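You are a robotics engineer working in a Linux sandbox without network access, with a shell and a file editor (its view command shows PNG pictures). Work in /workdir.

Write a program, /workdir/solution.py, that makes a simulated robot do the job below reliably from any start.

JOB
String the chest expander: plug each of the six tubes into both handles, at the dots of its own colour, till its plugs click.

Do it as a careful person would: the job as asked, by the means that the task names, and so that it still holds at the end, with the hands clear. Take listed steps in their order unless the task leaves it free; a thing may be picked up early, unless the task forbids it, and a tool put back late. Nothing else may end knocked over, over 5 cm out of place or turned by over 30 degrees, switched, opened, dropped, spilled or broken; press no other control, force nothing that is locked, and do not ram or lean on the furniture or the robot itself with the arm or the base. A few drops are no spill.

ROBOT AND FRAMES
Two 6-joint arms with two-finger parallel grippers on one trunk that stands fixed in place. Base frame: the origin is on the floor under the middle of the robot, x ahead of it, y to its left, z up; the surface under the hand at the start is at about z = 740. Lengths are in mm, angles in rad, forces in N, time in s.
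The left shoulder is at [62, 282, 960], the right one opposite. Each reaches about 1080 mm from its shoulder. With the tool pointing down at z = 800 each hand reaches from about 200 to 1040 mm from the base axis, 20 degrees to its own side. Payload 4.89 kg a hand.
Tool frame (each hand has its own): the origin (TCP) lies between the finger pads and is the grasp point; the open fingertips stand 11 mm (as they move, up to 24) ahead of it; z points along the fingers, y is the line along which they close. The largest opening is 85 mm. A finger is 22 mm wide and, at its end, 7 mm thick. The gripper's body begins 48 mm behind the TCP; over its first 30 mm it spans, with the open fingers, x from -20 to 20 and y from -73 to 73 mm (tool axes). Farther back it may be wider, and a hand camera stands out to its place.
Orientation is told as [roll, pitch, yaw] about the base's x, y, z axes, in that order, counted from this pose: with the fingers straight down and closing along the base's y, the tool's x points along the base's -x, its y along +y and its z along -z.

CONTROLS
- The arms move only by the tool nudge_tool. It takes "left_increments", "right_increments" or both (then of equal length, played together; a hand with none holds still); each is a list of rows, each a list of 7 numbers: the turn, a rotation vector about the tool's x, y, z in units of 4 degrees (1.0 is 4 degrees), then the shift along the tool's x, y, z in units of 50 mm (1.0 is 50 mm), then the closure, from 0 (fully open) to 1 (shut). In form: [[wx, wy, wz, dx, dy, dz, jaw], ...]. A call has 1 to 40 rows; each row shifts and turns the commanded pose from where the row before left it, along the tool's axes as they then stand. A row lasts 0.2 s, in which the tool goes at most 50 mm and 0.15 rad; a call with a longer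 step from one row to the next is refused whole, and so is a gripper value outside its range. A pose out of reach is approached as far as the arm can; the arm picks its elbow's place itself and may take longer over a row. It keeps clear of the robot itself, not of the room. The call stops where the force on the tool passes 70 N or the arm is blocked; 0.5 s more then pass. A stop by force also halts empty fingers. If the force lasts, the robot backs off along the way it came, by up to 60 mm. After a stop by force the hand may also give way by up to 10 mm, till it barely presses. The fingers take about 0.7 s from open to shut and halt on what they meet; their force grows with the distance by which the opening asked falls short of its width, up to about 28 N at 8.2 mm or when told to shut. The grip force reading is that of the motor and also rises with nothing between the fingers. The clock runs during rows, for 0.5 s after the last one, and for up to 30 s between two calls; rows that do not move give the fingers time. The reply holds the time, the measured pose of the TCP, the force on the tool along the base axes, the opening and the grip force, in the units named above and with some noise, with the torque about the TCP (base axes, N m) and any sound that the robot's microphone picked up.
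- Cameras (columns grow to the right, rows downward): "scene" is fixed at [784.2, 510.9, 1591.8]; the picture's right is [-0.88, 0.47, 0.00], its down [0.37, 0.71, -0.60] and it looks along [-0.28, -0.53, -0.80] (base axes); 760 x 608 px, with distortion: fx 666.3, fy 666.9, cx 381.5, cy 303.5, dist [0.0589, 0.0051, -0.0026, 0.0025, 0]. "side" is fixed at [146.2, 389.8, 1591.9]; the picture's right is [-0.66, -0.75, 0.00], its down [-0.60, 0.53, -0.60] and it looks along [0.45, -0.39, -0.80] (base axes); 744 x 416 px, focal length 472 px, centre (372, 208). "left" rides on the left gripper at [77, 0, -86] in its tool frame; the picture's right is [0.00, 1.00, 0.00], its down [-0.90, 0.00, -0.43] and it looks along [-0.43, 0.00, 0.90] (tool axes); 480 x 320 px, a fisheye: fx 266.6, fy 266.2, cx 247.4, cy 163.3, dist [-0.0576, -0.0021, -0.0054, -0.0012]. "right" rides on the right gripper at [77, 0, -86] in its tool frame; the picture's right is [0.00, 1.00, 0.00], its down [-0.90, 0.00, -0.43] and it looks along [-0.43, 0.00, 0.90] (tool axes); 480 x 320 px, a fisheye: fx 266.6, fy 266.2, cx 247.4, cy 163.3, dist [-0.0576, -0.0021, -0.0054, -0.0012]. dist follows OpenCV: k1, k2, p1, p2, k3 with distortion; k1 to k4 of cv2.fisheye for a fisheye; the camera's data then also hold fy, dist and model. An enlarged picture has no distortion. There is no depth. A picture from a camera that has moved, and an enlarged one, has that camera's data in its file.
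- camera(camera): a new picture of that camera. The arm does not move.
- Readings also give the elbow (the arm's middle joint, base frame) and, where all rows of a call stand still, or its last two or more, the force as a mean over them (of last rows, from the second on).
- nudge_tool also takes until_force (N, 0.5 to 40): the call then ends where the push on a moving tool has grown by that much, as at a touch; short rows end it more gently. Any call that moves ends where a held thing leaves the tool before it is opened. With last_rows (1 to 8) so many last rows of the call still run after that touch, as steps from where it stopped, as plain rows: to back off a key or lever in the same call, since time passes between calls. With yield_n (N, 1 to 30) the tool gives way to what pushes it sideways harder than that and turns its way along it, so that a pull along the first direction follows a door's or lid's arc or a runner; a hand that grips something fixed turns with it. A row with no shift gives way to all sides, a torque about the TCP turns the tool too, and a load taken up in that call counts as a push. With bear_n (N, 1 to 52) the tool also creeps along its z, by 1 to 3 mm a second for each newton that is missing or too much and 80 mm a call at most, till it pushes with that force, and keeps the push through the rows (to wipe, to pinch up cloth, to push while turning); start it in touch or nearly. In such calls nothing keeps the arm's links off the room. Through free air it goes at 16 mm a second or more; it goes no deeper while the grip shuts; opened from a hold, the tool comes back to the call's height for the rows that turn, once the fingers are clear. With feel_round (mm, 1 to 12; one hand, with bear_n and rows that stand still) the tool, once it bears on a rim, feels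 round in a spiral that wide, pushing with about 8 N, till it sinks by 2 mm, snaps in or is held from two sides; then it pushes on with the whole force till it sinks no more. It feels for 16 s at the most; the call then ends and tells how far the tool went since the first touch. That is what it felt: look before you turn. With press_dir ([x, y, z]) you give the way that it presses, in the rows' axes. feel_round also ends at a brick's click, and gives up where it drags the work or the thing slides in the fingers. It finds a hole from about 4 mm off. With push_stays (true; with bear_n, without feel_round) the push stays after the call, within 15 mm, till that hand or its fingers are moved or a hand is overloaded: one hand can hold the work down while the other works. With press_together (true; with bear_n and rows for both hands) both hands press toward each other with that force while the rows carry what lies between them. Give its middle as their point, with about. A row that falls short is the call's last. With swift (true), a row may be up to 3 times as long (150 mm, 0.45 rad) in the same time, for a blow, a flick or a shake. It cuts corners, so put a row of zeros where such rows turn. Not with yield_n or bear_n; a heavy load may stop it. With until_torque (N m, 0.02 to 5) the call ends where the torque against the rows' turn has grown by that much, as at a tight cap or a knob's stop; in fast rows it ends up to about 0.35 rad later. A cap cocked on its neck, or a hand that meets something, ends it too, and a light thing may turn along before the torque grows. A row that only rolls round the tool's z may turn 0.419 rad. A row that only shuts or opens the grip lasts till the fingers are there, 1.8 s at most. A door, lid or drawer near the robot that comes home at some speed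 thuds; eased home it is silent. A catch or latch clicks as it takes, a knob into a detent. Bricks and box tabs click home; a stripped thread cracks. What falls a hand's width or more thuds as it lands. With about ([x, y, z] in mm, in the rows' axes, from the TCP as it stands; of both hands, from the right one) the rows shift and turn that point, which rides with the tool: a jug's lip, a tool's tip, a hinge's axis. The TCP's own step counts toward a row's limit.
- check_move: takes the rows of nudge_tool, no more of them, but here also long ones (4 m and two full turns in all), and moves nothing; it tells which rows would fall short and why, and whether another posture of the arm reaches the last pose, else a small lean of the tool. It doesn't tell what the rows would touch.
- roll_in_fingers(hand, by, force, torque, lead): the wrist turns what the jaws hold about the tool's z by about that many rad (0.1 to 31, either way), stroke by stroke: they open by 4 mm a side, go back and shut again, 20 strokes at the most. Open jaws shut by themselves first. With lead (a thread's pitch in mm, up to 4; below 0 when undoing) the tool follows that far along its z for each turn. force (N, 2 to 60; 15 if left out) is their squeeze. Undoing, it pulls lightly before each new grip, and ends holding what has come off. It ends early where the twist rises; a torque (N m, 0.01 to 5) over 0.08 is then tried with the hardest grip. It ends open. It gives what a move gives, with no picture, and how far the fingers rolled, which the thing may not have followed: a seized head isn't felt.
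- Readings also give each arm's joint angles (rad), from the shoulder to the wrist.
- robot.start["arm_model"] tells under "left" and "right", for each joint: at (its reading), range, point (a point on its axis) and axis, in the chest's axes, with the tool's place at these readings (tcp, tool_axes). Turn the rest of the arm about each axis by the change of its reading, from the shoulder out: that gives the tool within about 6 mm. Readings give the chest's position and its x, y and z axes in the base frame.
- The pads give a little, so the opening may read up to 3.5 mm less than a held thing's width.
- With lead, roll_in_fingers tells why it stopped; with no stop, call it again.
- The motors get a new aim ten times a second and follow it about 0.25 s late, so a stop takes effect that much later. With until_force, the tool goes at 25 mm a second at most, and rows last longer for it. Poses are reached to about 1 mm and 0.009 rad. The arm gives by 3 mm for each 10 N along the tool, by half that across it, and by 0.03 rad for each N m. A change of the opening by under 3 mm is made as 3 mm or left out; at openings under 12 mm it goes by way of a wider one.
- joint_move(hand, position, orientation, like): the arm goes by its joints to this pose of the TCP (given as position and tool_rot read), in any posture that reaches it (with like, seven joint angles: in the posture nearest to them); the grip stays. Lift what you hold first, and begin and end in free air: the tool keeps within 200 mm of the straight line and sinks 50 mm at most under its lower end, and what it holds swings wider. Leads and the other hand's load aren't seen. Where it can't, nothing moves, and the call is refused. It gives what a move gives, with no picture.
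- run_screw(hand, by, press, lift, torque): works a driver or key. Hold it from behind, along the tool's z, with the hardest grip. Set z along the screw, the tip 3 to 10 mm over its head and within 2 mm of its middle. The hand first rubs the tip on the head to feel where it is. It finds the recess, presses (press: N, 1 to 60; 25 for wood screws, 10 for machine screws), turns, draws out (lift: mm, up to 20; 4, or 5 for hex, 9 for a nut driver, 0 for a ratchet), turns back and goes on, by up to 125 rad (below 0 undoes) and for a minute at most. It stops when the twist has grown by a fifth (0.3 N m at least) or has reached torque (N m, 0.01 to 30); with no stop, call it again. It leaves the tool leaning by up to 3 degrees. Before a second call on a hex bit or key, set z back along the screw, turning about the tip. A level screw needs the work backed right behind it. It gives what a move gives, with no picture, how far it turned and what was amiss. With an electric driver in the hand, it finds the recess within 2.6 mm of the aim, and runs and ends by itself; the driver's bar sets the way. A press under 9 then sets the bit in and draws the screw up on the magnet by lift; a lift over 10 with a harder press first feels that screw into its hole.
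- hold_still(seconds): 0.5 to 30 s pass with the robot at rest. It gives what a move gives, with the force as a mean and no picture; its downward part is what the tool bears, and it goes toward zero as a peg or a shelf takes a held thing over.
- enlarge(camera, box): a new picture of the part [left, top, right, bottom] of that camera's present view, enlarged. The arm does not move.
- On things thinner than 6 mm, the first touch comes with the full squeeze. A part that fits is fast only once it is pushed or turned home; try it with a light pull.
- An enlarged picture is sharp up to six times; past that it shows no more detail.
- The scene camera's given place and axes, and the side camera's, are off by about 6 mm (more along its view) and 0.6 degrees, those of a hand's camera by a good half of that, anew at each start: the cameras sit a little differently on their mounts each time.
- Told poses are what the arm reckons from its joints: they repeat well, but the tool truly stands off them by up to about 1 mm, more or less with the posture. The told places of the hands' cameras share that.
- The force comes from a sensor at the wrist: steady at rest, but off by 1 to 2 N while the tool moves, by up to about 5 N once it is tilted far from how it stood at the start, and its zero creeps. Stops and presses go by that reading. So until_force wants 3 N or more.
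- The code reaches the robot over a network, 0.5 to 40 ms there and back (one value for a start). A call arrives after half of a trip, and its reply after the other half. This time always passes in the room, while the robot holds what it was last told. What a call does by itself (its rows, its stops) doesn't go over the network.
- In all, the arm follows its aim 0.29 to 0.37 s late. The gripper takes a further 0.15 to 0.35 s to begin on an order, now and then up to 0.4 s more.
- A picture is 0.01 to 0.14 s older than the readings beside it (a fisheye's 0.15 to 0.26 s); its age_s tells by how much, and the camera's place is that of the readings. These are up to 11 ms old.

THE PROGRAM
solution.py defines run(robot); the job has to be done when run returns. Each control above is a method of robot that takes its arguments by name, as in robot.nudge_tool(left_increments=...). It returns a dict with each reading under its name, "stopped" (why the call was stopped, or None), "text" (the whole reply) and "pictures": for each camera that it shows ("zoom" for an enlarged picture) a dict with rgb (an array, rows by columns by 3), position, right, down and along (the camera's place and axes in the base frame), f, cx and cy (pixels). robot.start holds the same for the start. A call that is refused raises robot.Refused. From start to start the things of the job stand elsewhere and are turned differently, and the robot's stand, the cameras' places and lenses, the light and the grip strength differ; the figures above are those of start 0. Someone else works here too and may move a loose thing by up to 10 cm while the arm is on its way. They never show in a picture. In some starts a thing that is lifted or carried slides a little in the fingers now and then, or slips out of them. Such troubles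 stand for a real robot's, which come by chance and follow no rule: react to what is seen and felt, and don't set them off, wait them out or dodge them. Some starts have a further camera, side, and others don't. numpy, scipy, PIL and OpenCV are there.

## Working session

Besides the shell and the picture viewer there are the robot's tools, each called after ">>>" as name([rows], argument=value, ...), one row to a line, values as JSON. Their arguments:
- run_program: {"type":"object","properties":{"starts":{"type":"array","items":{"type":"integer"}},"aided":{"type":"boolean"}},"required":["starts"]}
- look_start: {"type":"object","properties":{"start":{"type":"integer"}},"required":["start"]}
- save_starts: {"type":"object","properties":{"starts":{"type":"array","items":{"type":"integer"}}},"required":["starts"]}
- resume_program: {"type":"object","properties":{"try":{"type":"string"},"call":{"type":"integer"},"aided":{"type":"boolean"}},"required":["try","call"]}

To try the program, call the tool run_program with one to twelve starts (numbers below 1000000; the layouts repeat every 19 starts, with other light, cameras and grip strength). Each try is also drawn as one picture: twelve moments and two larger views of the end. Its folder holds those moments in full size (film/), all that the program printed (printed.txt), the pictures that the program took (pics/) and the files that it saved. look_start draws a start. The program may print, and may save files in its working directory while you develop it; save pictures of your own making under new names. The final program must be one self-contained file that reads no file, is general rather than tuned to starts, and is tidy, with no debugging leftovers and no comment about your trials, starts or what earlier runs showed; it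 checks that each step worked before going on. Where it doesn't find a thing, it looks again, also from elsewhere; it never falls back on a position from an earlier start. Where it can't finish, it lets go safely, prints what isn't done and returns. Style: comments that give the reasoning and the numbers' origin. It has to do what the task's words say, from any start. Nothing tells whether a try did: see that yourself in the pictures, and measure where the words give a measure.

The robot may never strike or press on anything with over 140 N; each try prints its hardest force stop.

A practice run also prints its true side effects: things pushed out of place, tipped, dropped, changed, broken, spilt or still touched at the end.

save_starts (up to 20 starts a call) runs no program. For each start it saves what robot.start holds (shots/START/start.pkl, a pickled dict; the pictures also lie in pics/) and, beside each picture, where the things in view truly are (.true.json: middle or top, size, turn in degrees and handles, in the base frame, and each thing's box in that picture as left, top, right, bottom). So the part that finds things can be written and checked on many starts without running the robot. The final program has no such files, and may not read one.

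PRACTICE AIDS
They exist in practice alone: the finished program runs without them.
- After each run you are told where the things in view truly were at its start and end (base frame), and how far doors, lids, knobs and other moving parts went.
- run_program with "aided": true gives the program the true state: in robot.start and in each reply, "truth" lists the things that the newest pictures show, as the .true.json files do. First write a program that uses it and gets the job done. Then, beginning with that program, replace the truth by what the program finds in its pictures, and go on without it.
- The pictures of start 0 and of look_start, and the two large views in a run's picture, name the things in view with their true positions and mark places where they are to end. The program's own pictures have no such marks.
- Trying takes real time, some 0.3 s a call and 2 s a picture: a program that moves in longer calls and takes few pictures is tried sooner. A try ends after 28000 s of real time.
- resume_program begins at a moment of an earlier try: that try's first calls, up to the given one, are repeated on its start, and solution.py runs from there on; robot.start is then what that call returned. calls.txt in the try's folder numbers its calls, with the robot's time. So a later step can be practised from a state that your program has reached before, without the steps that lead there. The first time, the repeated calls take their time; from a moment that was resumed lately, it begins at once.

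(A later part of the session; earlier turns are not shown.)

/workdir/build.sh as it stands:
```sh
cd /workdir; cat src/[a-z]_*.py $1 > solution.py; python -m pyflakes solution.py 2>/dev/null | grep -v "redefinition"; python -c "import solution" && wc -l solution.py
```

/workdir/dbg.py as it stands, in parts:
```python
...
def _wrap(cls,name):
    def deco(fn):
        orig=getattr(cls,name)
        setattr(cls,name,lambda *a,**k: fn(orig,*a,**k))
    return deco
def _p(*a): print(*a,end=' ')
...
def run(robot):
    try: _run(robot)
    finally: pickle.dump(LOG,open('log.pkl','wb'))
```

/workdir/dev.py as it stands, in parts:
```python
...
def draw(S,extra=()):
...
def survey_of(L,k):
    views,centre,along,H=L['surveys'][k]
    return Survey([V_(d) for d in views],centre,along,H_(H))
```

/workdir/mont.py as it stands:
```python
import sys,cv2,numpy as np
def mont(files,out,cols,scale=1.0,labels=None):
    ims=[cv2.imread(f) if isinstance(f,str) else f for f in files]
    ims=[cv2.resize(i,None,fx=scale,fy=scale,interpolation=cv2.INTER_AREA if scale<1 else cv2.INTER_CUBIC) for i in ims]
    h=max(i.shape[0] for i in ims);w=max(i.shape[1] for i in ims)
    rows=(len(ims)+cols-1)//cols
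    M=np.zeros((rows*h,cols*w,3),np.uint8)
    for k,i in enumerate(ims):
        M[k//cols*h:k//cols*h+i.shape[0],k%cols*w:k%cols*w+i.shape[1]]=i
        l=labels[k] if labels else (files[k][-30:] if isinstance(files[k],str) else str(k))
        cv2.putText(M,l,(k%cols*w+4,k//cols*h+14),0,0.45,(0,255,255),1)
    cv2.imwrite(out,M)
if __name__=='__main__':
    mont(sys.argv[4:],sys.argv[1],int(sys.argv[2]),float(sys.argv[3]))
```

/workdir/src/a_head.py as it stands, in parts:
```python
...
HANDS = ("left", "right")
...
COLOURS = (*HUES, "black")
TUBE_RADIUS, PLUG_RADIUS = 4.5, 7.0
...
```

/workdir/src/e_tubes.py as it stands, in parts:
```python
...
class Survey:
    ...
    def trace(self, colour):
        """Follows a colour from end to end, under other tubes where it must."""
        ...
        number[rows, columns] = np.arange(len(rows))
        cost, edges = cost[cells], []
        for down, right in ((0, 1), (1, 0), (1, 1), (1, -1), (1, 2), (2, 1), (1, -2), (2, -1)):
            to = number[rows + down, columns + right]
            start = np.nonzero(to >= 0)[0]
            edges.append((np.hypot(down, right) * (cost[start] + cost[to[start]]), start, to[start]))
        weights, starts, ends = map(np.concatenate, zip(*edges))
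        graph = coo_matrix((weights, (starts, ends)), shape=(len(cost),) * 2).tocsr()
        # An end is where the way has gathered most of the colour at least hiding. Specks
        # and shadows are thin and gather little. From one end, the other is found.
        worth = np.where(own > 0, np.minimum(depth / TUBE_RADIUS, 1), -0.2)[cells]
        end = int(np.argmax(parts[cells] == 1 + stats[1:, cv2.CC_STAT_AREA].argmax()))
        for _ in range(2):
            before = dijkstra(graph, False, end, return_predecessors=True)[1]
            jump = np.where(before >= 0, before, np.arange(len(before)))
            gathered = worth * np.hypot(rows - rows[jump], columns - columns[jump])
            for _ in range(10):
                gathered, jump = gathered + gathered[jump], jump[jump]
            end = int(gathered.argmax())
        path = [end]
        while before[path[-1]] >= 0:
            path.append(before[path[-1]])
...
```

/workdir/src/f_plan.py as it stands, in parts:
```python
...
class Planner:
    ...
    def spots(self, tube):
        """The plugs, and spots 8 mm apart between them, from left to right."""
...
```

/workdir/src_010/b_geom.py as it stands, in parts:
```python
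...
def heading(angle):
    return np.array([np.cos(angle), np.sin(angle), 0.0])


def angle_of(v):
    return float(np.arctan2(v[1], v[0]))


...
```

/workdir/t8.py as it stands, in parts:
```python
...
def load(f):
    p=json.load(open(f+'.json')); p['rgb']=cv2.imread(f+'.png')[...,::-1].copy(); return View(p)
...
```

>>> run_program(starts=[1100,1101,1102,1103,1104,1105,1106,1107])

```text
start 1100: the program ran to its end; ended at 545 s after 437 calls; force stops 0; side effects: none; picture: runs/018_start1100/film.png
truly, at the start (base frame, mm): yellow tube middle [815.0, 84.0, 745.0]; yellow plug middle [699.0, 213.0, 747.0], turned 33.0 degrees; yellow plug middle [962.0, -9.0, 747.0], turned -113.0 degrees; red tube middle [512.0, 6.0, 745.0]; red plug middle [485.0, 181.0, 747.0], turned -171.0 degrees; red plug middle [538.0, -169.0, 747.0], turned 9.0 degrees; green tube middle [725.0, -18.0, 745.0]; green plug middle [700.0, 157.0, 747.0], turned 10.0 degrees; green plug middle [748.0, -193.0, 747.0], turned -172.0 degrees; blue tube middle [553.0, -51.0, 745.0]; blue plug middle [552.0, 125.0, 747.0], turned -179.0 degrees; blue plug middle [554.0, -228.0, 747.0], turned -1.0 degrees; purple tube middle [686.0, -132.0, 745.0]; purple plug middle [693.0, 45.0, 747.0], turned -178.0 degrees; purple plug middle [680.0, -308.0, 747.0], turned -4.0 degrees; black tube middle [627.0, -97.0, 745.0]
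truly, at the end (base frame, mm): yellow tube middle [792.0, -70.0, 759.0]; yellow plug middle [789.0, 104.0, 770.0], turned -2.0 degrees; yellow plug middle [790.0, -244.0, 770.0], turned -178.0 degrees; red tube middle [821.0, -70.0, 759.0]; red plug middle [819.0, 104.0, 770.0], turned 176.0 degrees; red plug middle [819.0, -244.0, 770.0], turned 13.0 degrees; green tube middle [847.0, -70.0, 757.0]; green plug middle [848.0, 104.0, 770.0], turned 16.0 degrees; green plug middle [848.0, -244.0, 770.0], turned 159.0 degrees; blue tube middle [876.0, -70.0, 758.0]; blue plug middle [877.0, 104.0, 770.0], turned 70.0 degrees; blue plug middle [877.0, -244.0, 770.0], turned 55.0 degrees; purple tube middle [906.0, -70.0, 756.0]; purple plug middle [906.0, 104.0, 770.0], turned 4.0 degrees; purple plug middle [906.0, -244.0, 770.0], turned 92.0 degrees; black tube middle [936.0, -70.0, 756.0]
p:gre <<drop tow r f0.8 strung0 t87>> t:yelFAIL(70) s:bla <<drop string r f1.0 strung1 t184>> s:purFAIL(163) s:pur s:blu s:yel s:gre s:red | peak 21 grip 27 t 545 All six tubes are strung.

start 1101: the program ran to its end; ended at 662 s after 564 calls; force stops 0; side effects: none; picture: runs/018_start1101/film.png
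truly, at the start (base frame, mm): yellow tube middle [512.0, -26.0, 748.0]; yellow plug middle [549.0, 146.0, 747.0], turned -8.0 degrees; yellow plug middle [450.0, -190.0, 747.0], turned 173.0 degrees; red tube middle [497.0, -167.0, 745.0]; red plug middle [486.0, 9.0, 747.0], turned 2.0 degrees; red plug middle [503.0, -343.0, 747.0], turned -2.0 degrees; green tube middle [689.0, -13.0, 748.0]; green plug middle [604.0, 142.0, 747.0], turned 26.0 degrees; green plug middle [787.0, -159.0, 747.0], turned -127.0 degrees; blue tube middle [616.0, -21.0, 748.0]; blue plug middle [700.0, 134.0, 747.0], turned 169.0 degrees; blue plug middle [546.0, -183.0, 747.0], turned -21.0 degrees; purple tube middle [708.0, -178.0, 745.0]; purple plug middle [728.0, -2.0, 747.0], turned 175.0 degrees; purple plug middle [696.0, -353.0, 747.0], turned -2.0 degrees; black tube middle [592.0, -133.0, 748.0]
truly, at the end (base frame, mm): yellow tube middle [739.0, -120.0, 758.0]; yellow plug middle [739.0, 55.0, 770.0], turned 165.0 degrees; yellow plug middle [740.0, -294.0, 770.0], turned 13.0 degrees; red tube middle [776.0, -120.0, 762.0]; red plug middle [769.0, 54.0, 770.0], turned 141.0 degrees; red plug middle [769.0, -294.0, 770.0], turned 8.0 degrees; green tube middle [791.0, -119.0, 756.0]; green plug middle [797.0, 54.0, 770.0], turned 180.0 degrees; green plug middle [798.0, -293.0, 770.0], turned 0.0 degrees; blue tube middle [825.0, -120.0, 756.0]; blue plug middle [826.0, 54.0, 770.0], turned 91.0 degrees; blue plug middle [826.0, -294.0, 770.0], turned 55.0 degrees; purple tube middle [857.0, -120.0, 758.0]; purple plug middle [855.0, 55.0, 770.0], turned 19.0 degrees; purple plug middle [856.0, -294.0, 770.0], turned 97.0 degrees; black tube middle [885.0, -120.0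, 758.0]
p:bla s:bla p:blu p:gre s:blu <<drop string l f0.8 strung2 t264>> s:greFAIL(246) <<drop string l f1.0 strung2 t310>> s:greFAIL(290) p:gre s:gre p:pur s:pur p:yel s:red s:yel | peak 21 grip 43 t 662 All six tubes are strung.

start 1102: the program ran to its end; ended at 607 s after 490 calls; force stops 0; side effects: none; picture: runs/018_start1102/film.png
truly, at the start (base frame, mm): yellow tube middle [605.0, 48.0, 745.0]; yellow plug middle [575.0, 222.0, 747.0], turned -171.0 degrees; yellow plug middle [632.0, -126.0, 747.0], turned 7.0 degrees; red tube middle [480.0, 2.0, 745.0]; red plug middle [457.0, 177.0, 747.0], turned -172.0 degrees; red plug middle [504.0, -173.0, 747.0], turned 8.0 degrees; green tube middle [713.0, -49.0, 749.0]; green plug middle [692.0, 125.0, 747.0], turned -177.0 degrees; green plug middle [766.0, -216.0, 747.0], turned 13.0 degrees; blue tube middle [560.0, -48.0, 745.0]; blue plug middle [559.0, 129.0, 747.0], turned 0.0 degrees; blue plug middle [559.0, -225.0, 747.0], turned -180.0 degrees; purple tube middle [690.0, -157.0, 745.0]; purple plug middle [744.0, 11.0, 747.0], turned 166.0 degrees; purple plug middle [638.0, -326.0, 747.0], turned -14.0 degrees; black tube middle [639.0, -1.0, 754.0]
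truly, at the end (base frame, mm): yellow tube middle [739.0, -70.0, 756.0]; yellow plug middle [740.0, 103.0, 770.0], turned 120.0 degrees; yellow plug middle [739.0, -244.0, 770.0], turned 157.0 degrees; red tube middle [773.0, -70.0, 756.0]; red plug middle [769.0, 103.0, 770.0], turned 157.0 degrees; red plug middle [769.0, -244.0, 770.0], turned 9.0 degrees; green tube middle [797.0, -70.0, 758.0]; green plug middle [797.0, 104.0, 770.0], turned 1.0 degrees; green plug middle [798.0, -244.0, 770.0], turned 177.0 degrees; blue tube middle [833.0, -69.0, 757.0]; blue plug middle [827.0, 104.0, 770.0], turned 122.0 degrees; blue plug middle [827.0, -243.0, 770.0], turned 53.0 degrees; purple tube middle [855.0, -70.0, 756.0]; purple plug middle [856.0, 104.0, 770.0], turned 175.0 degrees; purple plug middle [855.0, -243.0, 770.0], turned 6.0 degrees; black tube middle [882.0, -70.0, 757.0]
<<drop string l f0.5 strung0 t56>> [thud] s:bluFAIL(36) p:blu s:blu p:bla s:bla p:gre s:pur s:gre s:red <<drop string l f1.0 strung5 t521>> s:yelFAIL(500) s:yel | peak 21 grip 33 t 607 All six tubes are strung.

start 1103: the program ran to its end; ended at 560 s after 464 calls; force stops 0; side effects: none; picture: runs/018_start1103/film.png
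truly, at the start (base frame, mm): yellow tube middle [630.0, 73.0, 750.0]; yellow plug middle [719.0, 225.0, 747.0], turned -29.0 degrees; yellow plug middle [538.0, -76.0, 749.0], turned -174.0 degrees; red tube middle [573.0, -122.0, 748.0]; red plug middle [550.0, 53.0, 747.0], turned -170.0 degrees; red plug middle [594.0, -297.0, 747.0], turned 5.0 degrees; green tube middle [821.0, -15.0, 745.0]; green plug middle [791.0, 159.0, 747.0], turned 10.0 degrees; green plug middle [850.0, -189.0, 747.0], turned -170.0 degrees; blue tube middle [598.0, 27.0, 745.0]; blue plug middle [658.0, 193.0, 747.0], turned 161.0 degrees; blue plug middle [540.0, -139.0, 747.0], turned -15.0 degrees; purple tube middle [752.0, -18.0, 745.0]; purple plug middle [747.0, 158.0, 747.0], turned -171.0 degrees; purple plug middle [759.0, -195.0, 747.0], turned 0.0 degrees; black tube middle [674.0, -131.0, 745.0]
truly, at the end (base frame, mm): yellow tube middle [839.0, -70.0, 759.0]; yellow plug middle [839.0, 104.0, 770.0], turned 172.0 degrees; yellow plug middle [839.0, -244.0, 770.0], turned -25.0 degrees; red tube middle [864.0, -70.0, 762.0]; red plug middle [869.0, 104.0, 770.0], turned -179.0 degrees; red plug middle [868.0, -244.0, 770.0], turned 0.0 degrees; green tube middle [893.0, -70.0, 756.0]; green plug middle [898.0, 103.0, 770.0], turned 179.0 degrees; green plug middle [898.0, -244.0, 770.0], turned 0.0 degrees; blue tube middle [926.0, -70.0, 757.0]; blue plug middle [926.0, 104.0, 770.0], turned -1.0 degrees; blue plug middle [926.0, -244.0, 770.0], turned -48.0 degrees; purple tube middle [957.0, -70.0, 757.0]; purple plug middle [956.0, 104.0, 770.0], turned 1.0 degrees; purple plug middle [956.0, -244.0, 770.0], turned 59.0 degrees; black tube middle [983.0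, -70.0, 757.0]
s:bla s:pur <<drop park r f0.1 strung2 t185>> p:greFAIL(166) p:gre [rise l 4.0] s:gre <<drop tow l f1.0 strung3 t323>> t:yelFAIL(306) t:red s:blu s:red s:yel | peak 22 grip 28 t 560 All six tubes are strung.

start 1104: the program ran to its end; ended at 547 s after 470 calls; force stops 0; side effects: none; picture: runs/018_start1104/film.png
truly, at the start (base frame, mm): yellow tube middle [756.0, 64.0, 745.0]; yellow plug middle [701.0, 231.0, 747.0], turned 15.0 degrees; yellow plug middle [814.0, -103.0, 747.0], turned -162.0 degrees; red tube middle [475.0, 22.0, 745.0]; red plug middle [452.0, 197.0, 747.0], turned -173.0 degrees; red plug middle [498.0, -153.0, 747.0], turned 7.0 degrees; green tube middle [761.0, -15.0, 745.0]; green plug middle [709.0, 153.0, 747.0], turned 17.0 degrees; green plug middle [813.0, -184.0, 747.0], turned -164.0 degrees; blue tube middle [563.0, 12.0, 745.0]; blue plug middle [584.0, 187.0, 747.0], turned 174.0 degrees; blue plug middle [542.0, -163.0, 747.0], turned -8.0 degrees; purple tube middle [730.0, -131.0, 747.0]; purple plug middle [756.0, 43.0, 753.0], turned -7.0 degrees; purple plug middle [703.0, -306.0, 747.0], turned 172.0 degrees; black tube middle [624.0, -103.0, 745.0]
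truly, at the end (base frame, mm): yellow tube middle [787.0, -70.0, 756.0]; yellow plug middle [790.0, 103.0, 770.0], turned 51.0 degrees; yellow plug middle [789.0, -244.0, 770.0], turned 92.0 degrees; red tube middle [821.0, -70.0, 758.0]; red plug middle [819.0, 104.0, 770.0], turned 178.0 degrees; red plug middle [819.0, -244.0, 770.0], turned 1.0 degrees; green tube middle [841.0, -70.0, 761.0]; green plug middle [848.0, 104.0, 770.0], turned 19.0 degrees; green plug middle [848.0, -244.0, 770.0], turned 166.0 degrees; blue tube middle [882.0, -70.0, 760.0]; blue plug middle [876.0, 104.0, 770.0], turned 107.0 degrees; blue plug middle [876.0, -244.0, 770.0], turned 31.0 degrees; purple tube middle [918.0, -70.0, 764.0]; purple plug middle [906.0, 104.0, 770.0], turned 1.0 degrees; purple plug middle [905.0, -244.0, 770.0], turned -180.0 degrees; black tube middle [933.0, -70.0, 758.0]
s:bla s:blu <<drop park r f1.0 strung2 t179>> p:purFAIL(160) s:pur p:yel s:gre <<drop string l f0.5 strung4 t375>> [thud] s:redFAIL(356) p:red s:red s:yel | peak 22 grip 35 t 547 All six tubes are strung.

start 1105: the program ran to its end; ended at 583 s after 492 calls; force stops 0; side effects: none; picture: runs/018_start1105/film.png
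truly, at the start (base frame, mm): yellow tube middle [725.0, 15.0, 745.0]; yellow plug middle [665.0, 182.0, 747.0], turned 21.0 degrees; yellow plug middle [779.0, -153.0, 747.0], turned -164.0 degrees; red tube middle [492.0, -3.0, 745.0]; red plug middle [462.0, 170.0, 747.0], turned 5.0 degrees; red plug middle [547.0, -170.0, 747.0], turned -156.0 degrees; green tube middle [730.0, -37.0, 749.0]; green plug middle [742.0, 139.0, 747.0], turned -175.0 degrees; green plug middle [735.0, -213.0, 747.0], turned 3.0 degrees; blue tube middle [608.0, -82.0, 745.0]; blue plug middle [664.0, 82.0, 747.0], turned -30.0 degrees; blue plug middle [602.0, -255.0, 747.0], turned -173.0 degrees; purple tube middle [630.0, -127.0, 747.0]; purple plug middle [528.0, 16.0, 747.0], turned -147.0 degrees; purple plug middle [747.0, -259.0, 747.0], turned 43.0 degrees; black tube middle [511.0, 29.0, 749.0]
truly, at the end (base frame, mm): yellow tube middle [789.0, -70.0, 757.0]; yellow plug middle [789.0, 104.0, 770.0], turned 98.0 degrees; yellow plug middle [790.0, -244.0, 770.0], turned 101.0 degrees; red tube middle [822.0, -70.0, 757.0]; red plug middle [818.0, 104.0, 770.0], turned -4.0 degrees; red plug middle [819.0, -243.0, 770.0], turned -175.0 degrees; green tube middle [840.0, -69.0, 761.0]; green plug middle [847.0, 104.0, 770.0], turned 29.0 degrees; green plug middle [847.0, -243.0, 770.0], turned 147.0 degrees; blue tube middle [884.0, -69.0, 758.0]; blue plug middle [876.0, 104.0, 770.0], turned 6.0 degrees; blue plug middle [877.0, -243.0, 770.0], turned 180.0 degrees; purple tube middle [907.0, -70.0, 756.0]; purple plug middle [905.0, 104.0, 770.0], turned 151.0 degrees; purple plug middle [906.0, -243.0, 770.0], turned 12.0 degrees; black tube middle [933.0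, -70.0, 757.0]
<<drop park l f1.0 strung0 t55>> [thud] p:greFAIL(35) s:gre p:bla <<drop string r f0.5 strung1 t192>> [thud] s:blaFAIL(173) p:bla s:bla p:pur [rise l 2.25] s:pur s:blu s:yel s:red | peak 20 grip 26 t 583 All six tubes are strung.

start 1106: the program ran to its end; ended at 613 s after 509 calls; force stops 0; side effects: none; picture: runs/018_start1106/film.png
truly, at the start (base frame, mm): yellow tube middle [641.0, -92.0, 745.0]; yellow plug middle [591.0, 78.0, 747.0], turned 15.0 degrees; yellow plug middle [700.0, -258.0, 747.0], turned -158.0 degrees; red tube middle [407.0, -125.0, 748.0]; red plug middle [464.0, 42.0, 747.0], turned 171.0 degrees; red plug middle [358.0, -294.0, 747.0], turned -15.0 degrees; green tube middle [632.0, -146.0, 751.0]; green plug middle [628.0, 30.0, 747.0], turned 2.0 degrees; green plug middle [641.0, -322.0, 747.0], turned -175.0 degrees; blue tube middle [419.0, -16.0, 745.0]; blue plug middle [413.0, 160.0, 747.0], turned -180.0 degrees; blue plug middle [423.0, -192.0, 747.0], turned 0.0 degrees; purple tube middle [634.0, -199.0, 748.0]; purple plug middle [720.0, -47.0, 747.0], turned 148.0 degrees; purple plug middle [577.0, -365.0, 747.0], turned -15.0 degrees; black tube middle [534.0, -125.0, 745.0]
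truly, at the end (base frame, mm): yellow tube middle [688.0, -169.0, 756.0]; yellow plug middle [689.0, 4.0, 770.0], turned 30.0 degrees; yellow plug middle [689.0, -343.0, 770.0], turned 114.0 degrees; red tube middle [721.0, -170.0, 757.0]; red plug middle [719.0, 4.0, 770.0], turned -179.0 degrees; red plug middle [718.0, -343.0, 770.0], turned 2.0 degrees; green tube middle [741.0, -170.0, 760.0]; green plug middle [748.0, 3.0, 770.0], turned 129.0 degrees; green plug middle [748.0, -344.0, 770.0], turned 71.0 degrees; blue tube middle [783.0, -170.0, 759.0]; blue plug middle [777.0, 4.0, 770.0], turned 170.0 degrees; blue plug middle [776.0, -344.0, 770.0], turned 9.0 degrees; purple tube middle [805.0, -170.0, 756.0]; purple plug middle [806.0, 3.0, 770.0], turned 8.0 degrees; purple plug middle [805.0, -343.0, 770.0], turned 175.0 degrees; black tube middle [832.0, -170.0, 758.0]
s:bla p:red s:blu t:gre <<drop park r f0.1 strung2 t239>> [thud] p:purFAIL(220) <<drop park r f0.8 strung2 t282>> [thud] p:yelFAIL(262) s:yel p:pur s:pur p:gre s:gre s:red | peak 22 grip 38 t 613 All six tubes are strung.

start 1107: the program ran to its end; ended at 528 s after 461 calls; force stops 0; side effects: none; picture: runs/018_start1107/film.png
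truly, at the start (base frame, mm): yellow tube middle [622.0, -74.0, 745.0]; yellow plug middle [624.0, 103.0, 747.0], turned -174.0 degrees; yellow plug middle [620.0, -251.0, 747.0], turned -2.0 degrees; red tube middle [460.0, -38.0, 745.0]; red plug middle [506.0, 132.0, 747.0], turned 165.0 degrees; red plug middle [415.0, -209.0, 747.0], turned -15.0 degrees; green tube middle [724.0, -2.0, 745.0]; green plug middle [699.0, 173.0, 747.0], turned -35.0 degrees; green plug middle [749.0, -176.0, 747.0], turned 8.0 degrees; blue tube middle [553.0, -111.0, 745.0]; blue plug middle [552.0, 66.0, 747.0], turned -179.0 degrees; blue plug middle [554.0, -287.0, 747.0], turned -1.0 degrees; purple tube middle [712.0, -173.0, 748.0]; purple plug middle [767.0, -6.0, 747.0], turned -178.0 degrees; purple plug middle [668.0, -344.0, 747.0], turned -11.0 degrees; black tube middle [592.0, -142.0, 745.0]
truly, at the end (base frame, mm): yellow tube middle [739.0, -120.0, 757.0]; yellow plug middle [740.0, 54.0, 770.0], turned 4.0 degrees; yellow plug middle [739.0, -294.0, 770.0], turned -19.0 degrees; red tube middle [772.0, -120.0, 756.0]; red plug middle [769.0, 53.0, 770.0], turned 167.0 degrees; red plug middle [768.0, -293.0, 770.0], turned 14.0 degrees; green tube middle [795.0, -120.0, 756.0]; green plug middle [798.0, 54.0, 770.0], turned 167.0 degrees; green plug middle [797.0, -293.0, 770.0], turned 9.0 degrees; blue tube middle [826.0, -119.0, 756.0]; blue plug middle [827.0, 54.0, 770.0], turned 114.0 degrees; blue plug middle [826.0, -293.0, 770.0], turned 44.0 degrees; purple tube middle [852.0, -120.0, 756.0]; purple plug middle [855.0, 53.0, 770.0], turned 175.0 degrees; purple plug middle [855.0, -293.0, 770.0], turned 6.0 degrees; black tube middle [883.0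, -120.0, 758.0]
s:bla s:blu <<drop park l f0.1 strung2 t180>> [thud] p:purFAIL(163) p:pur s:pur <<drop tow r f0.1 strung3 t308>> t:greFAIL(293) p:gre s:gre s:red s:yel | peak 22 grip 31 t 528 All six tubes are strung.
```

```bash
cd /workdir && cat dev.py t25.py && sh build.sh dbg.py
```

```text
import glob,pickle,json,time,sys
exec(''.join(open(f).read() for f in sorted(glob.glob('/workdir/src/[a-y]_*.py'))))
from mont import mont
np.set_printoptions(suppress=True,linewidth=200,precision=2)
def V_(d):
    v=View.__new__(View); v.__dict__=dict(d)
    if v.rgb.ndim<3: v.rgb=cv2.imdecode(v.rgb,1)
    return v
def bgr(a): return np.ascontiguousarray(a[...,::-1])
def truth(s):
    T={}
    for f in glob.glob(f'/workdir/shots/{s}/pics/*.true.json'):
        for t in json.load(open(f))['things']: T[(t['name'],tuple(t['centre']))]=t
    return list(T.values())
BGR=dict(yellow=(0,220,220),red=(0,0,255),green=(0,200,0),blue=(255,80,0),purple=(200,0,160),black=(255,255,255))
def load_survey(s):
    f=f'runs/009_start{s}/log.pkl'
    import os
    if not os.path.exists(f): f=f'runs/006_start{s}/log.pkl'
    L=pickle.load(open(f,'rb')); H={h:Handle(*L['handles'][h]) for h in HANDS}
    for h in HANDS: H[h].colours=list(COLOURS)
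    views=[V_(d) for h,d in L['survey']]
    return Survey(views,L['base'],unit(H['left'].along+H['right'].along),H),H
def draw(S,extra=()):
    im=sum(S.tints[c][...,None]*np.array(BGR[c])*.45 for c in COLOURS)
    im[S.hidden]=50; im[S.to_clutter==0]=(120,120,0)
    im=np.clip(im,0,255).astype(np.uint8)
    for c,t in S.tubes.items():
        cv2.polylines(im,[np.int32(S.cells(t.line))],False,BGR[c],2 if t.whole else 1)
        for p in t.plugs: cv2.circle(im,tuple(np.int32(S.cells(p.point)).tolist()),4,(255,255,0),1)
    for pts,col in extra: cv2.polylines(im,[np.int32(S.cells(pts))],False,col,2)
    return np.ascontiguousarray(im.transpose(1,0,2)[::-1,::-1])
def H_(H):
    out={}
    for h,d in H.items():
        x=Handle.__new__(Handle); x.__dict__=dict(d); out[h]=x
    return out
def survey_of(L,k):
    views,centre,along,H=L['surveys'][k]
    return Survey([V_(d) for d in views],centre,along,H_(H))
from dev import *
from multiprocessing import Pool
def one(run_):
    L=pickle.load(open(f'runs/{run_}/log.pkl','rb')); out=[]; strung=set(); prev=None; sc=[]
    for n,st in enumerate(L['steps']):
        S=survey_of(L,st[6])
        for c in COLOURS:
            if c in strung: continue
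            t=S.tubes.get(c)
            if t is None: out.append(f'{n}:{c[:3]} unseen'); continue
            if not t.whole: out.append(f'{n}:{c[:3]} part({t.run[-1]:.0f},{min(p.score for p in t.plugs):.2f})')
            if prev and c!=prev[1] and c in prev[0].tubes:
                d=prev[0].tubes[c].distance(t.line)
                if d.max()>15: out.append(f'{n}:{c[:3]} moved {d.min():.0f}-{d.max():.0f} after {prev[2][0]}')
        if prev:
            a,b=prev[0].to_clutter==0,S.to_clutter==0
            a[:,230:520]&=False; b[:,230:520]&=False
        if st[0]=='string' and st[3]: strung.add(st[1])
        prev=(S,st[1],st[0])
    R=[(r[3]['score'],math.dist(r[2]['point'][:2],r[3]['point'][:2]),r[1]=='black',r[3]['on_plug']) for r in L['refind'] if r[3]]
    return run_,out,R
if __name__=='__main__':
    R=[]
    for run_,out,r in Pool(2).map(one,sys.argv[1:]):
        R+=r
        if out: print(run_[4:],'; '.join(out))
    R=np.array(R)
    for k in (0,1): print('refind black' if k else 'refind colour',np.percentile(R[R[:,2]==k,0],[0,2,10,50]),np.percentile(R[R[:,2]==k,1],[50,90,100]))
1396 solution.py
```

View /workdir/runs/018_start1106/film.png

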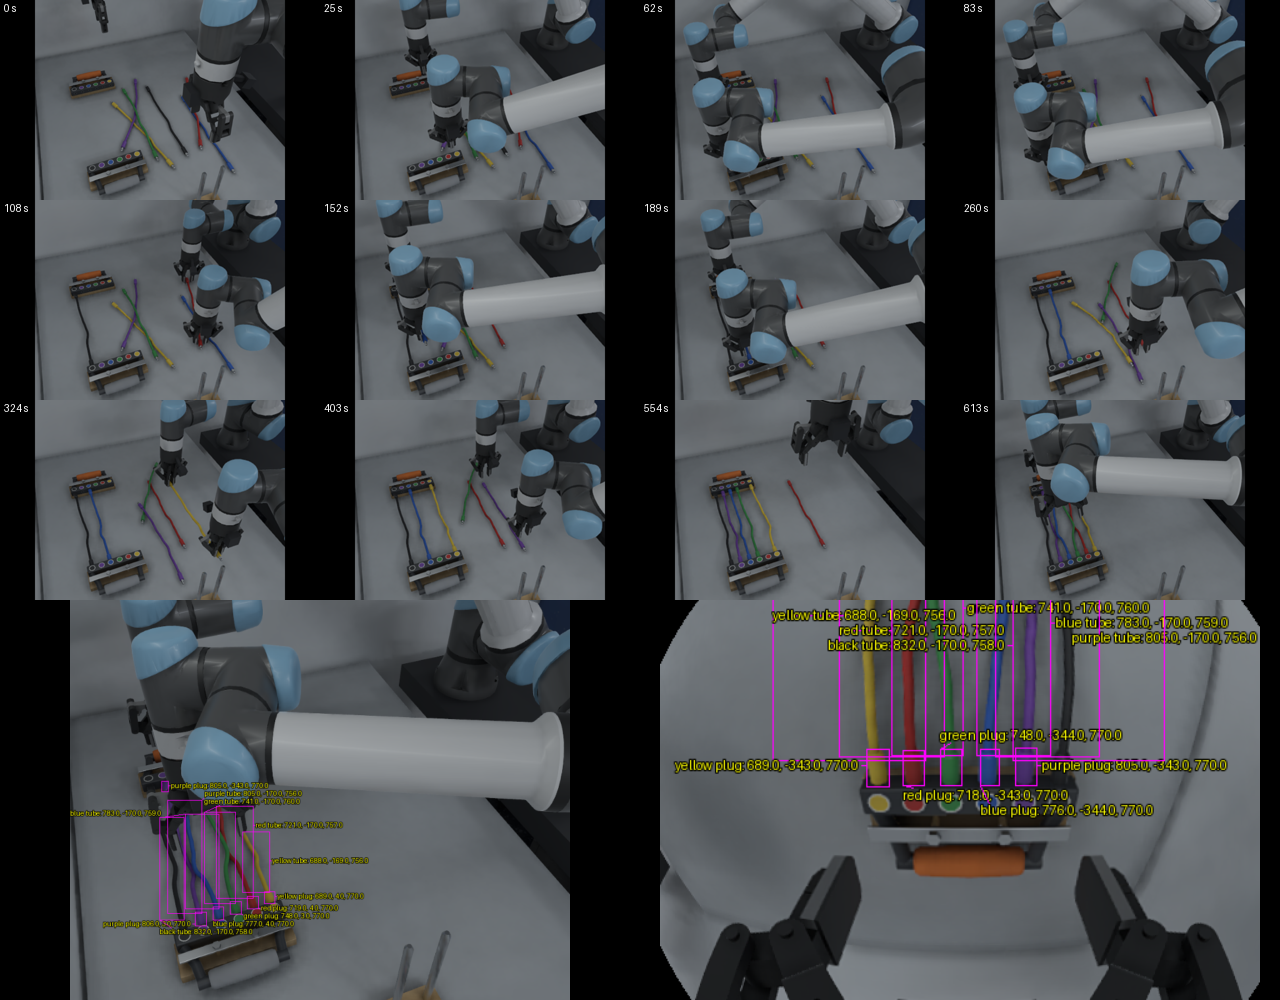

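```bash
cd /workdir && cat > t26.py <<'EOF'
from dev import *
ims=[]
for run_,n in (('013_start19',1),('017_start1011',None)):
    L=pickle.load(open(f'runs/{run_}/log.pkl','rb'))
    for k in ([L['steps'][n][6]] if n is not None else range(len(L['surveys']))):
        S=survey_of(L,k)
        bad=[(c,round(t.run[-1]),[round(p.score,2) for p in t.plugs]) for c,t in S.tubes.items() if not t.whole and c not in [s[1] for s in L['steps'][:k] if s[0]=='string' and s[3]]]
        if bad:
            print(run_,k,bad)
            if len(ims)<2: ims.append(draw(S))
cv2.imwrite('v/a.png',np.hstack(ims))
EOF
python t26.py; python t25.py $(ls runs | grep ^018)
```

```text
013_start19 1 [('black', 536, [0.63, 0.99])]
017_start1011 4 [('red', 389, [0.95, 0.59])]
017_start1011 6 [('red', 399, [0.95, 0.57])]
start1102 3:bla part(540,0.66); 3:bla moved 0-144 after s
start1105 4:pur moved 0-42 after s
start1106 4:yel moved 0-21 after t; 4:red part(398,0.60); 4:pur moved 1-16 after t; 5:gre moved 1-35 after p
refind colour [0.97 0.97 0.97 0.98] [1.   1.96 3.54]
refind black [0.86 0.86 0.88 0.93] [1.06 1.54 2.92]
```

View /workdir/v/a.png

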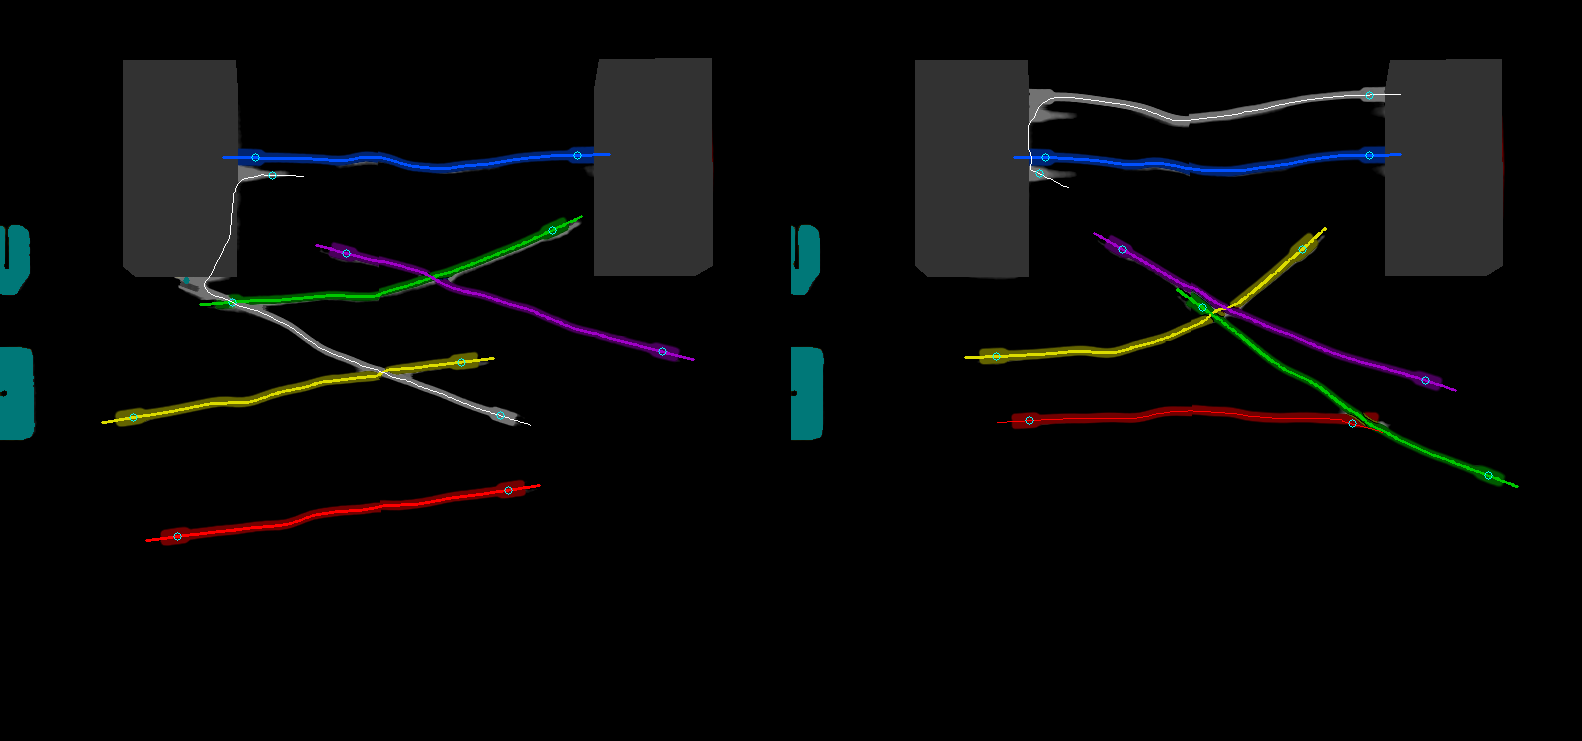

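```bash
cd /workdir && cat > t27.py <<'EOF'
from dev import *
from multiprocessing import Pool
src=open('src/e_tubes.py').read()
old="        worth = np.where(own > 0, np.minimum(depth / TUBE_RADIUS, 1), -0.2)[cells]\n"
new="        worth = np.where(own > 0, np.minimum(depth / TUBE_RADIUS, 1), -0.2 - 0.8 * self.hidden)[cells]\n"
assert old in src
G=dict(globals()); exec(src.replace(old,new),G); Survey2=G['Survey']
def one(run_):
    L=pickle.load(open(f'runs/{run_}/log.pkl','rb')); out=[]; strung=set(); n_=0
    for n,st in enumerate(L['steps']):
        S=survey_of(L,st[6]); S2=Survey2.__new__(Survey2); S2.__dict__=dict(S.__dict__)
        for c in COLOURS:
            if c in strung: continue
            a,b=S.tubes.get(c),S2.trace(c); n_+=1
            f=lambda t: t and (round(t.run[-1]),round(min(p.score for p in t.plugs),2))
            if f(a)!=f(b) or not (b and b.whole): out.append(f'{n}:{c[:3]} {f(a)}->{f(b)}')
        if st[0]=='string' and st[3]: strung.add(st[1])
    return run_,out,n_
if __name__=='__main__':
    N=0
    for run_,out,n in Pool(2).imap(one,sys.argv[1:]):
        N+=n
        if out: print(run_,'; '.join(out),flush=True)
    print(N)
EOF
time python t27.py $(ls runs | grep -E '^01[3478]')
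```

```text
013_start19 1:bla (536, 0.63)->(394, 0.75)
017_start1011 4:red (389, 0.59)->(389, 0.59); 6:red (399, 0.57)->(399, 0.57)
018_start1102 3:bla (540, 0.66)->(394, 0.8)
018_start1106 4:red (398, 0.6)->(398, 0.6)
1288
real	3m47.052s
user	7m12.219s
sys	0m12.981s
```

```bash
cd /workdir && python - <<'EOF'
p='src/e_tubes.py'; s=open(p).read()
old='''        # An end is where the way has gathered most of the colour at least hiding. Specks
        # and shadows are thin and gather little. From one end, the other is found.
        worth = np.where(own > 0, np.minimum(depth / TUBE_RADIUS, 1), -0.2)[cells]
'''
new='''        # An end is where the way has gathered most of the colour at least hiding. Specks
        # and shadows are thin and gather little, too little to pay for a way through a
        # handle. From one end, the other is found.
        worth = np.where(own > 0, np.minimum(depth / TUBE_RADIUS, 1),
                         np.where(self.hidden, -1.0, -0.2))[cells]
'''
assert old in s; open(p,'w').write(s.replace(old,new))
EOF
cat > force4.py <<'EOF'

# recovery test: the planned spots are off (as if the tube had been moved), or a plug is gripped off along its axis
import random
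_R={}
@_wrap(Job,'__init__')
def _(o,self,robot):
    o(self,robot); _R['rng']=random.Random(int(robot.start['pictures']['scene']['rgb'].sum()))
@_wrap(Job,'attempt')
def _(o,self,step):
    rng=_R['rng']; u=rng.random(); _R['slide']={}
    if u<0.25:
        s=next(iter(step.spots.values())); m=rng.choice([14,18,25,40,70]); a=rng.choice([0,0,np.pi,np.pi,1.0,2.5,-1.5])
        d=m*heading(angle_of(s.ahead)+a); _p(f'<<moved {m} a{a:.1f}>>')
        step=replace(step,spots={h:replace(x,point=x.point+d) for h,x in step.spots.items()})
    elif u<0.7 and step.kind=='string':
        h=rng.choice(HANDS); _R['slide']={h:rng.choice([-7,-5,-3,3,5,7])}; _p(f"<<slide {h[0]} {_R['slide'][h]}>>")
    return o(self,step)
@_wrap(Job,'refind')
def _(o,self,h,c,spot):
    r=o(self,h,c,spot)
    return r and replace(r,point=r.point+_R['slide'].get(h,0)*r.ahead)
EOF
sh build.sh "dbg.py force4.py"
```

```text
1419 solution.py
```

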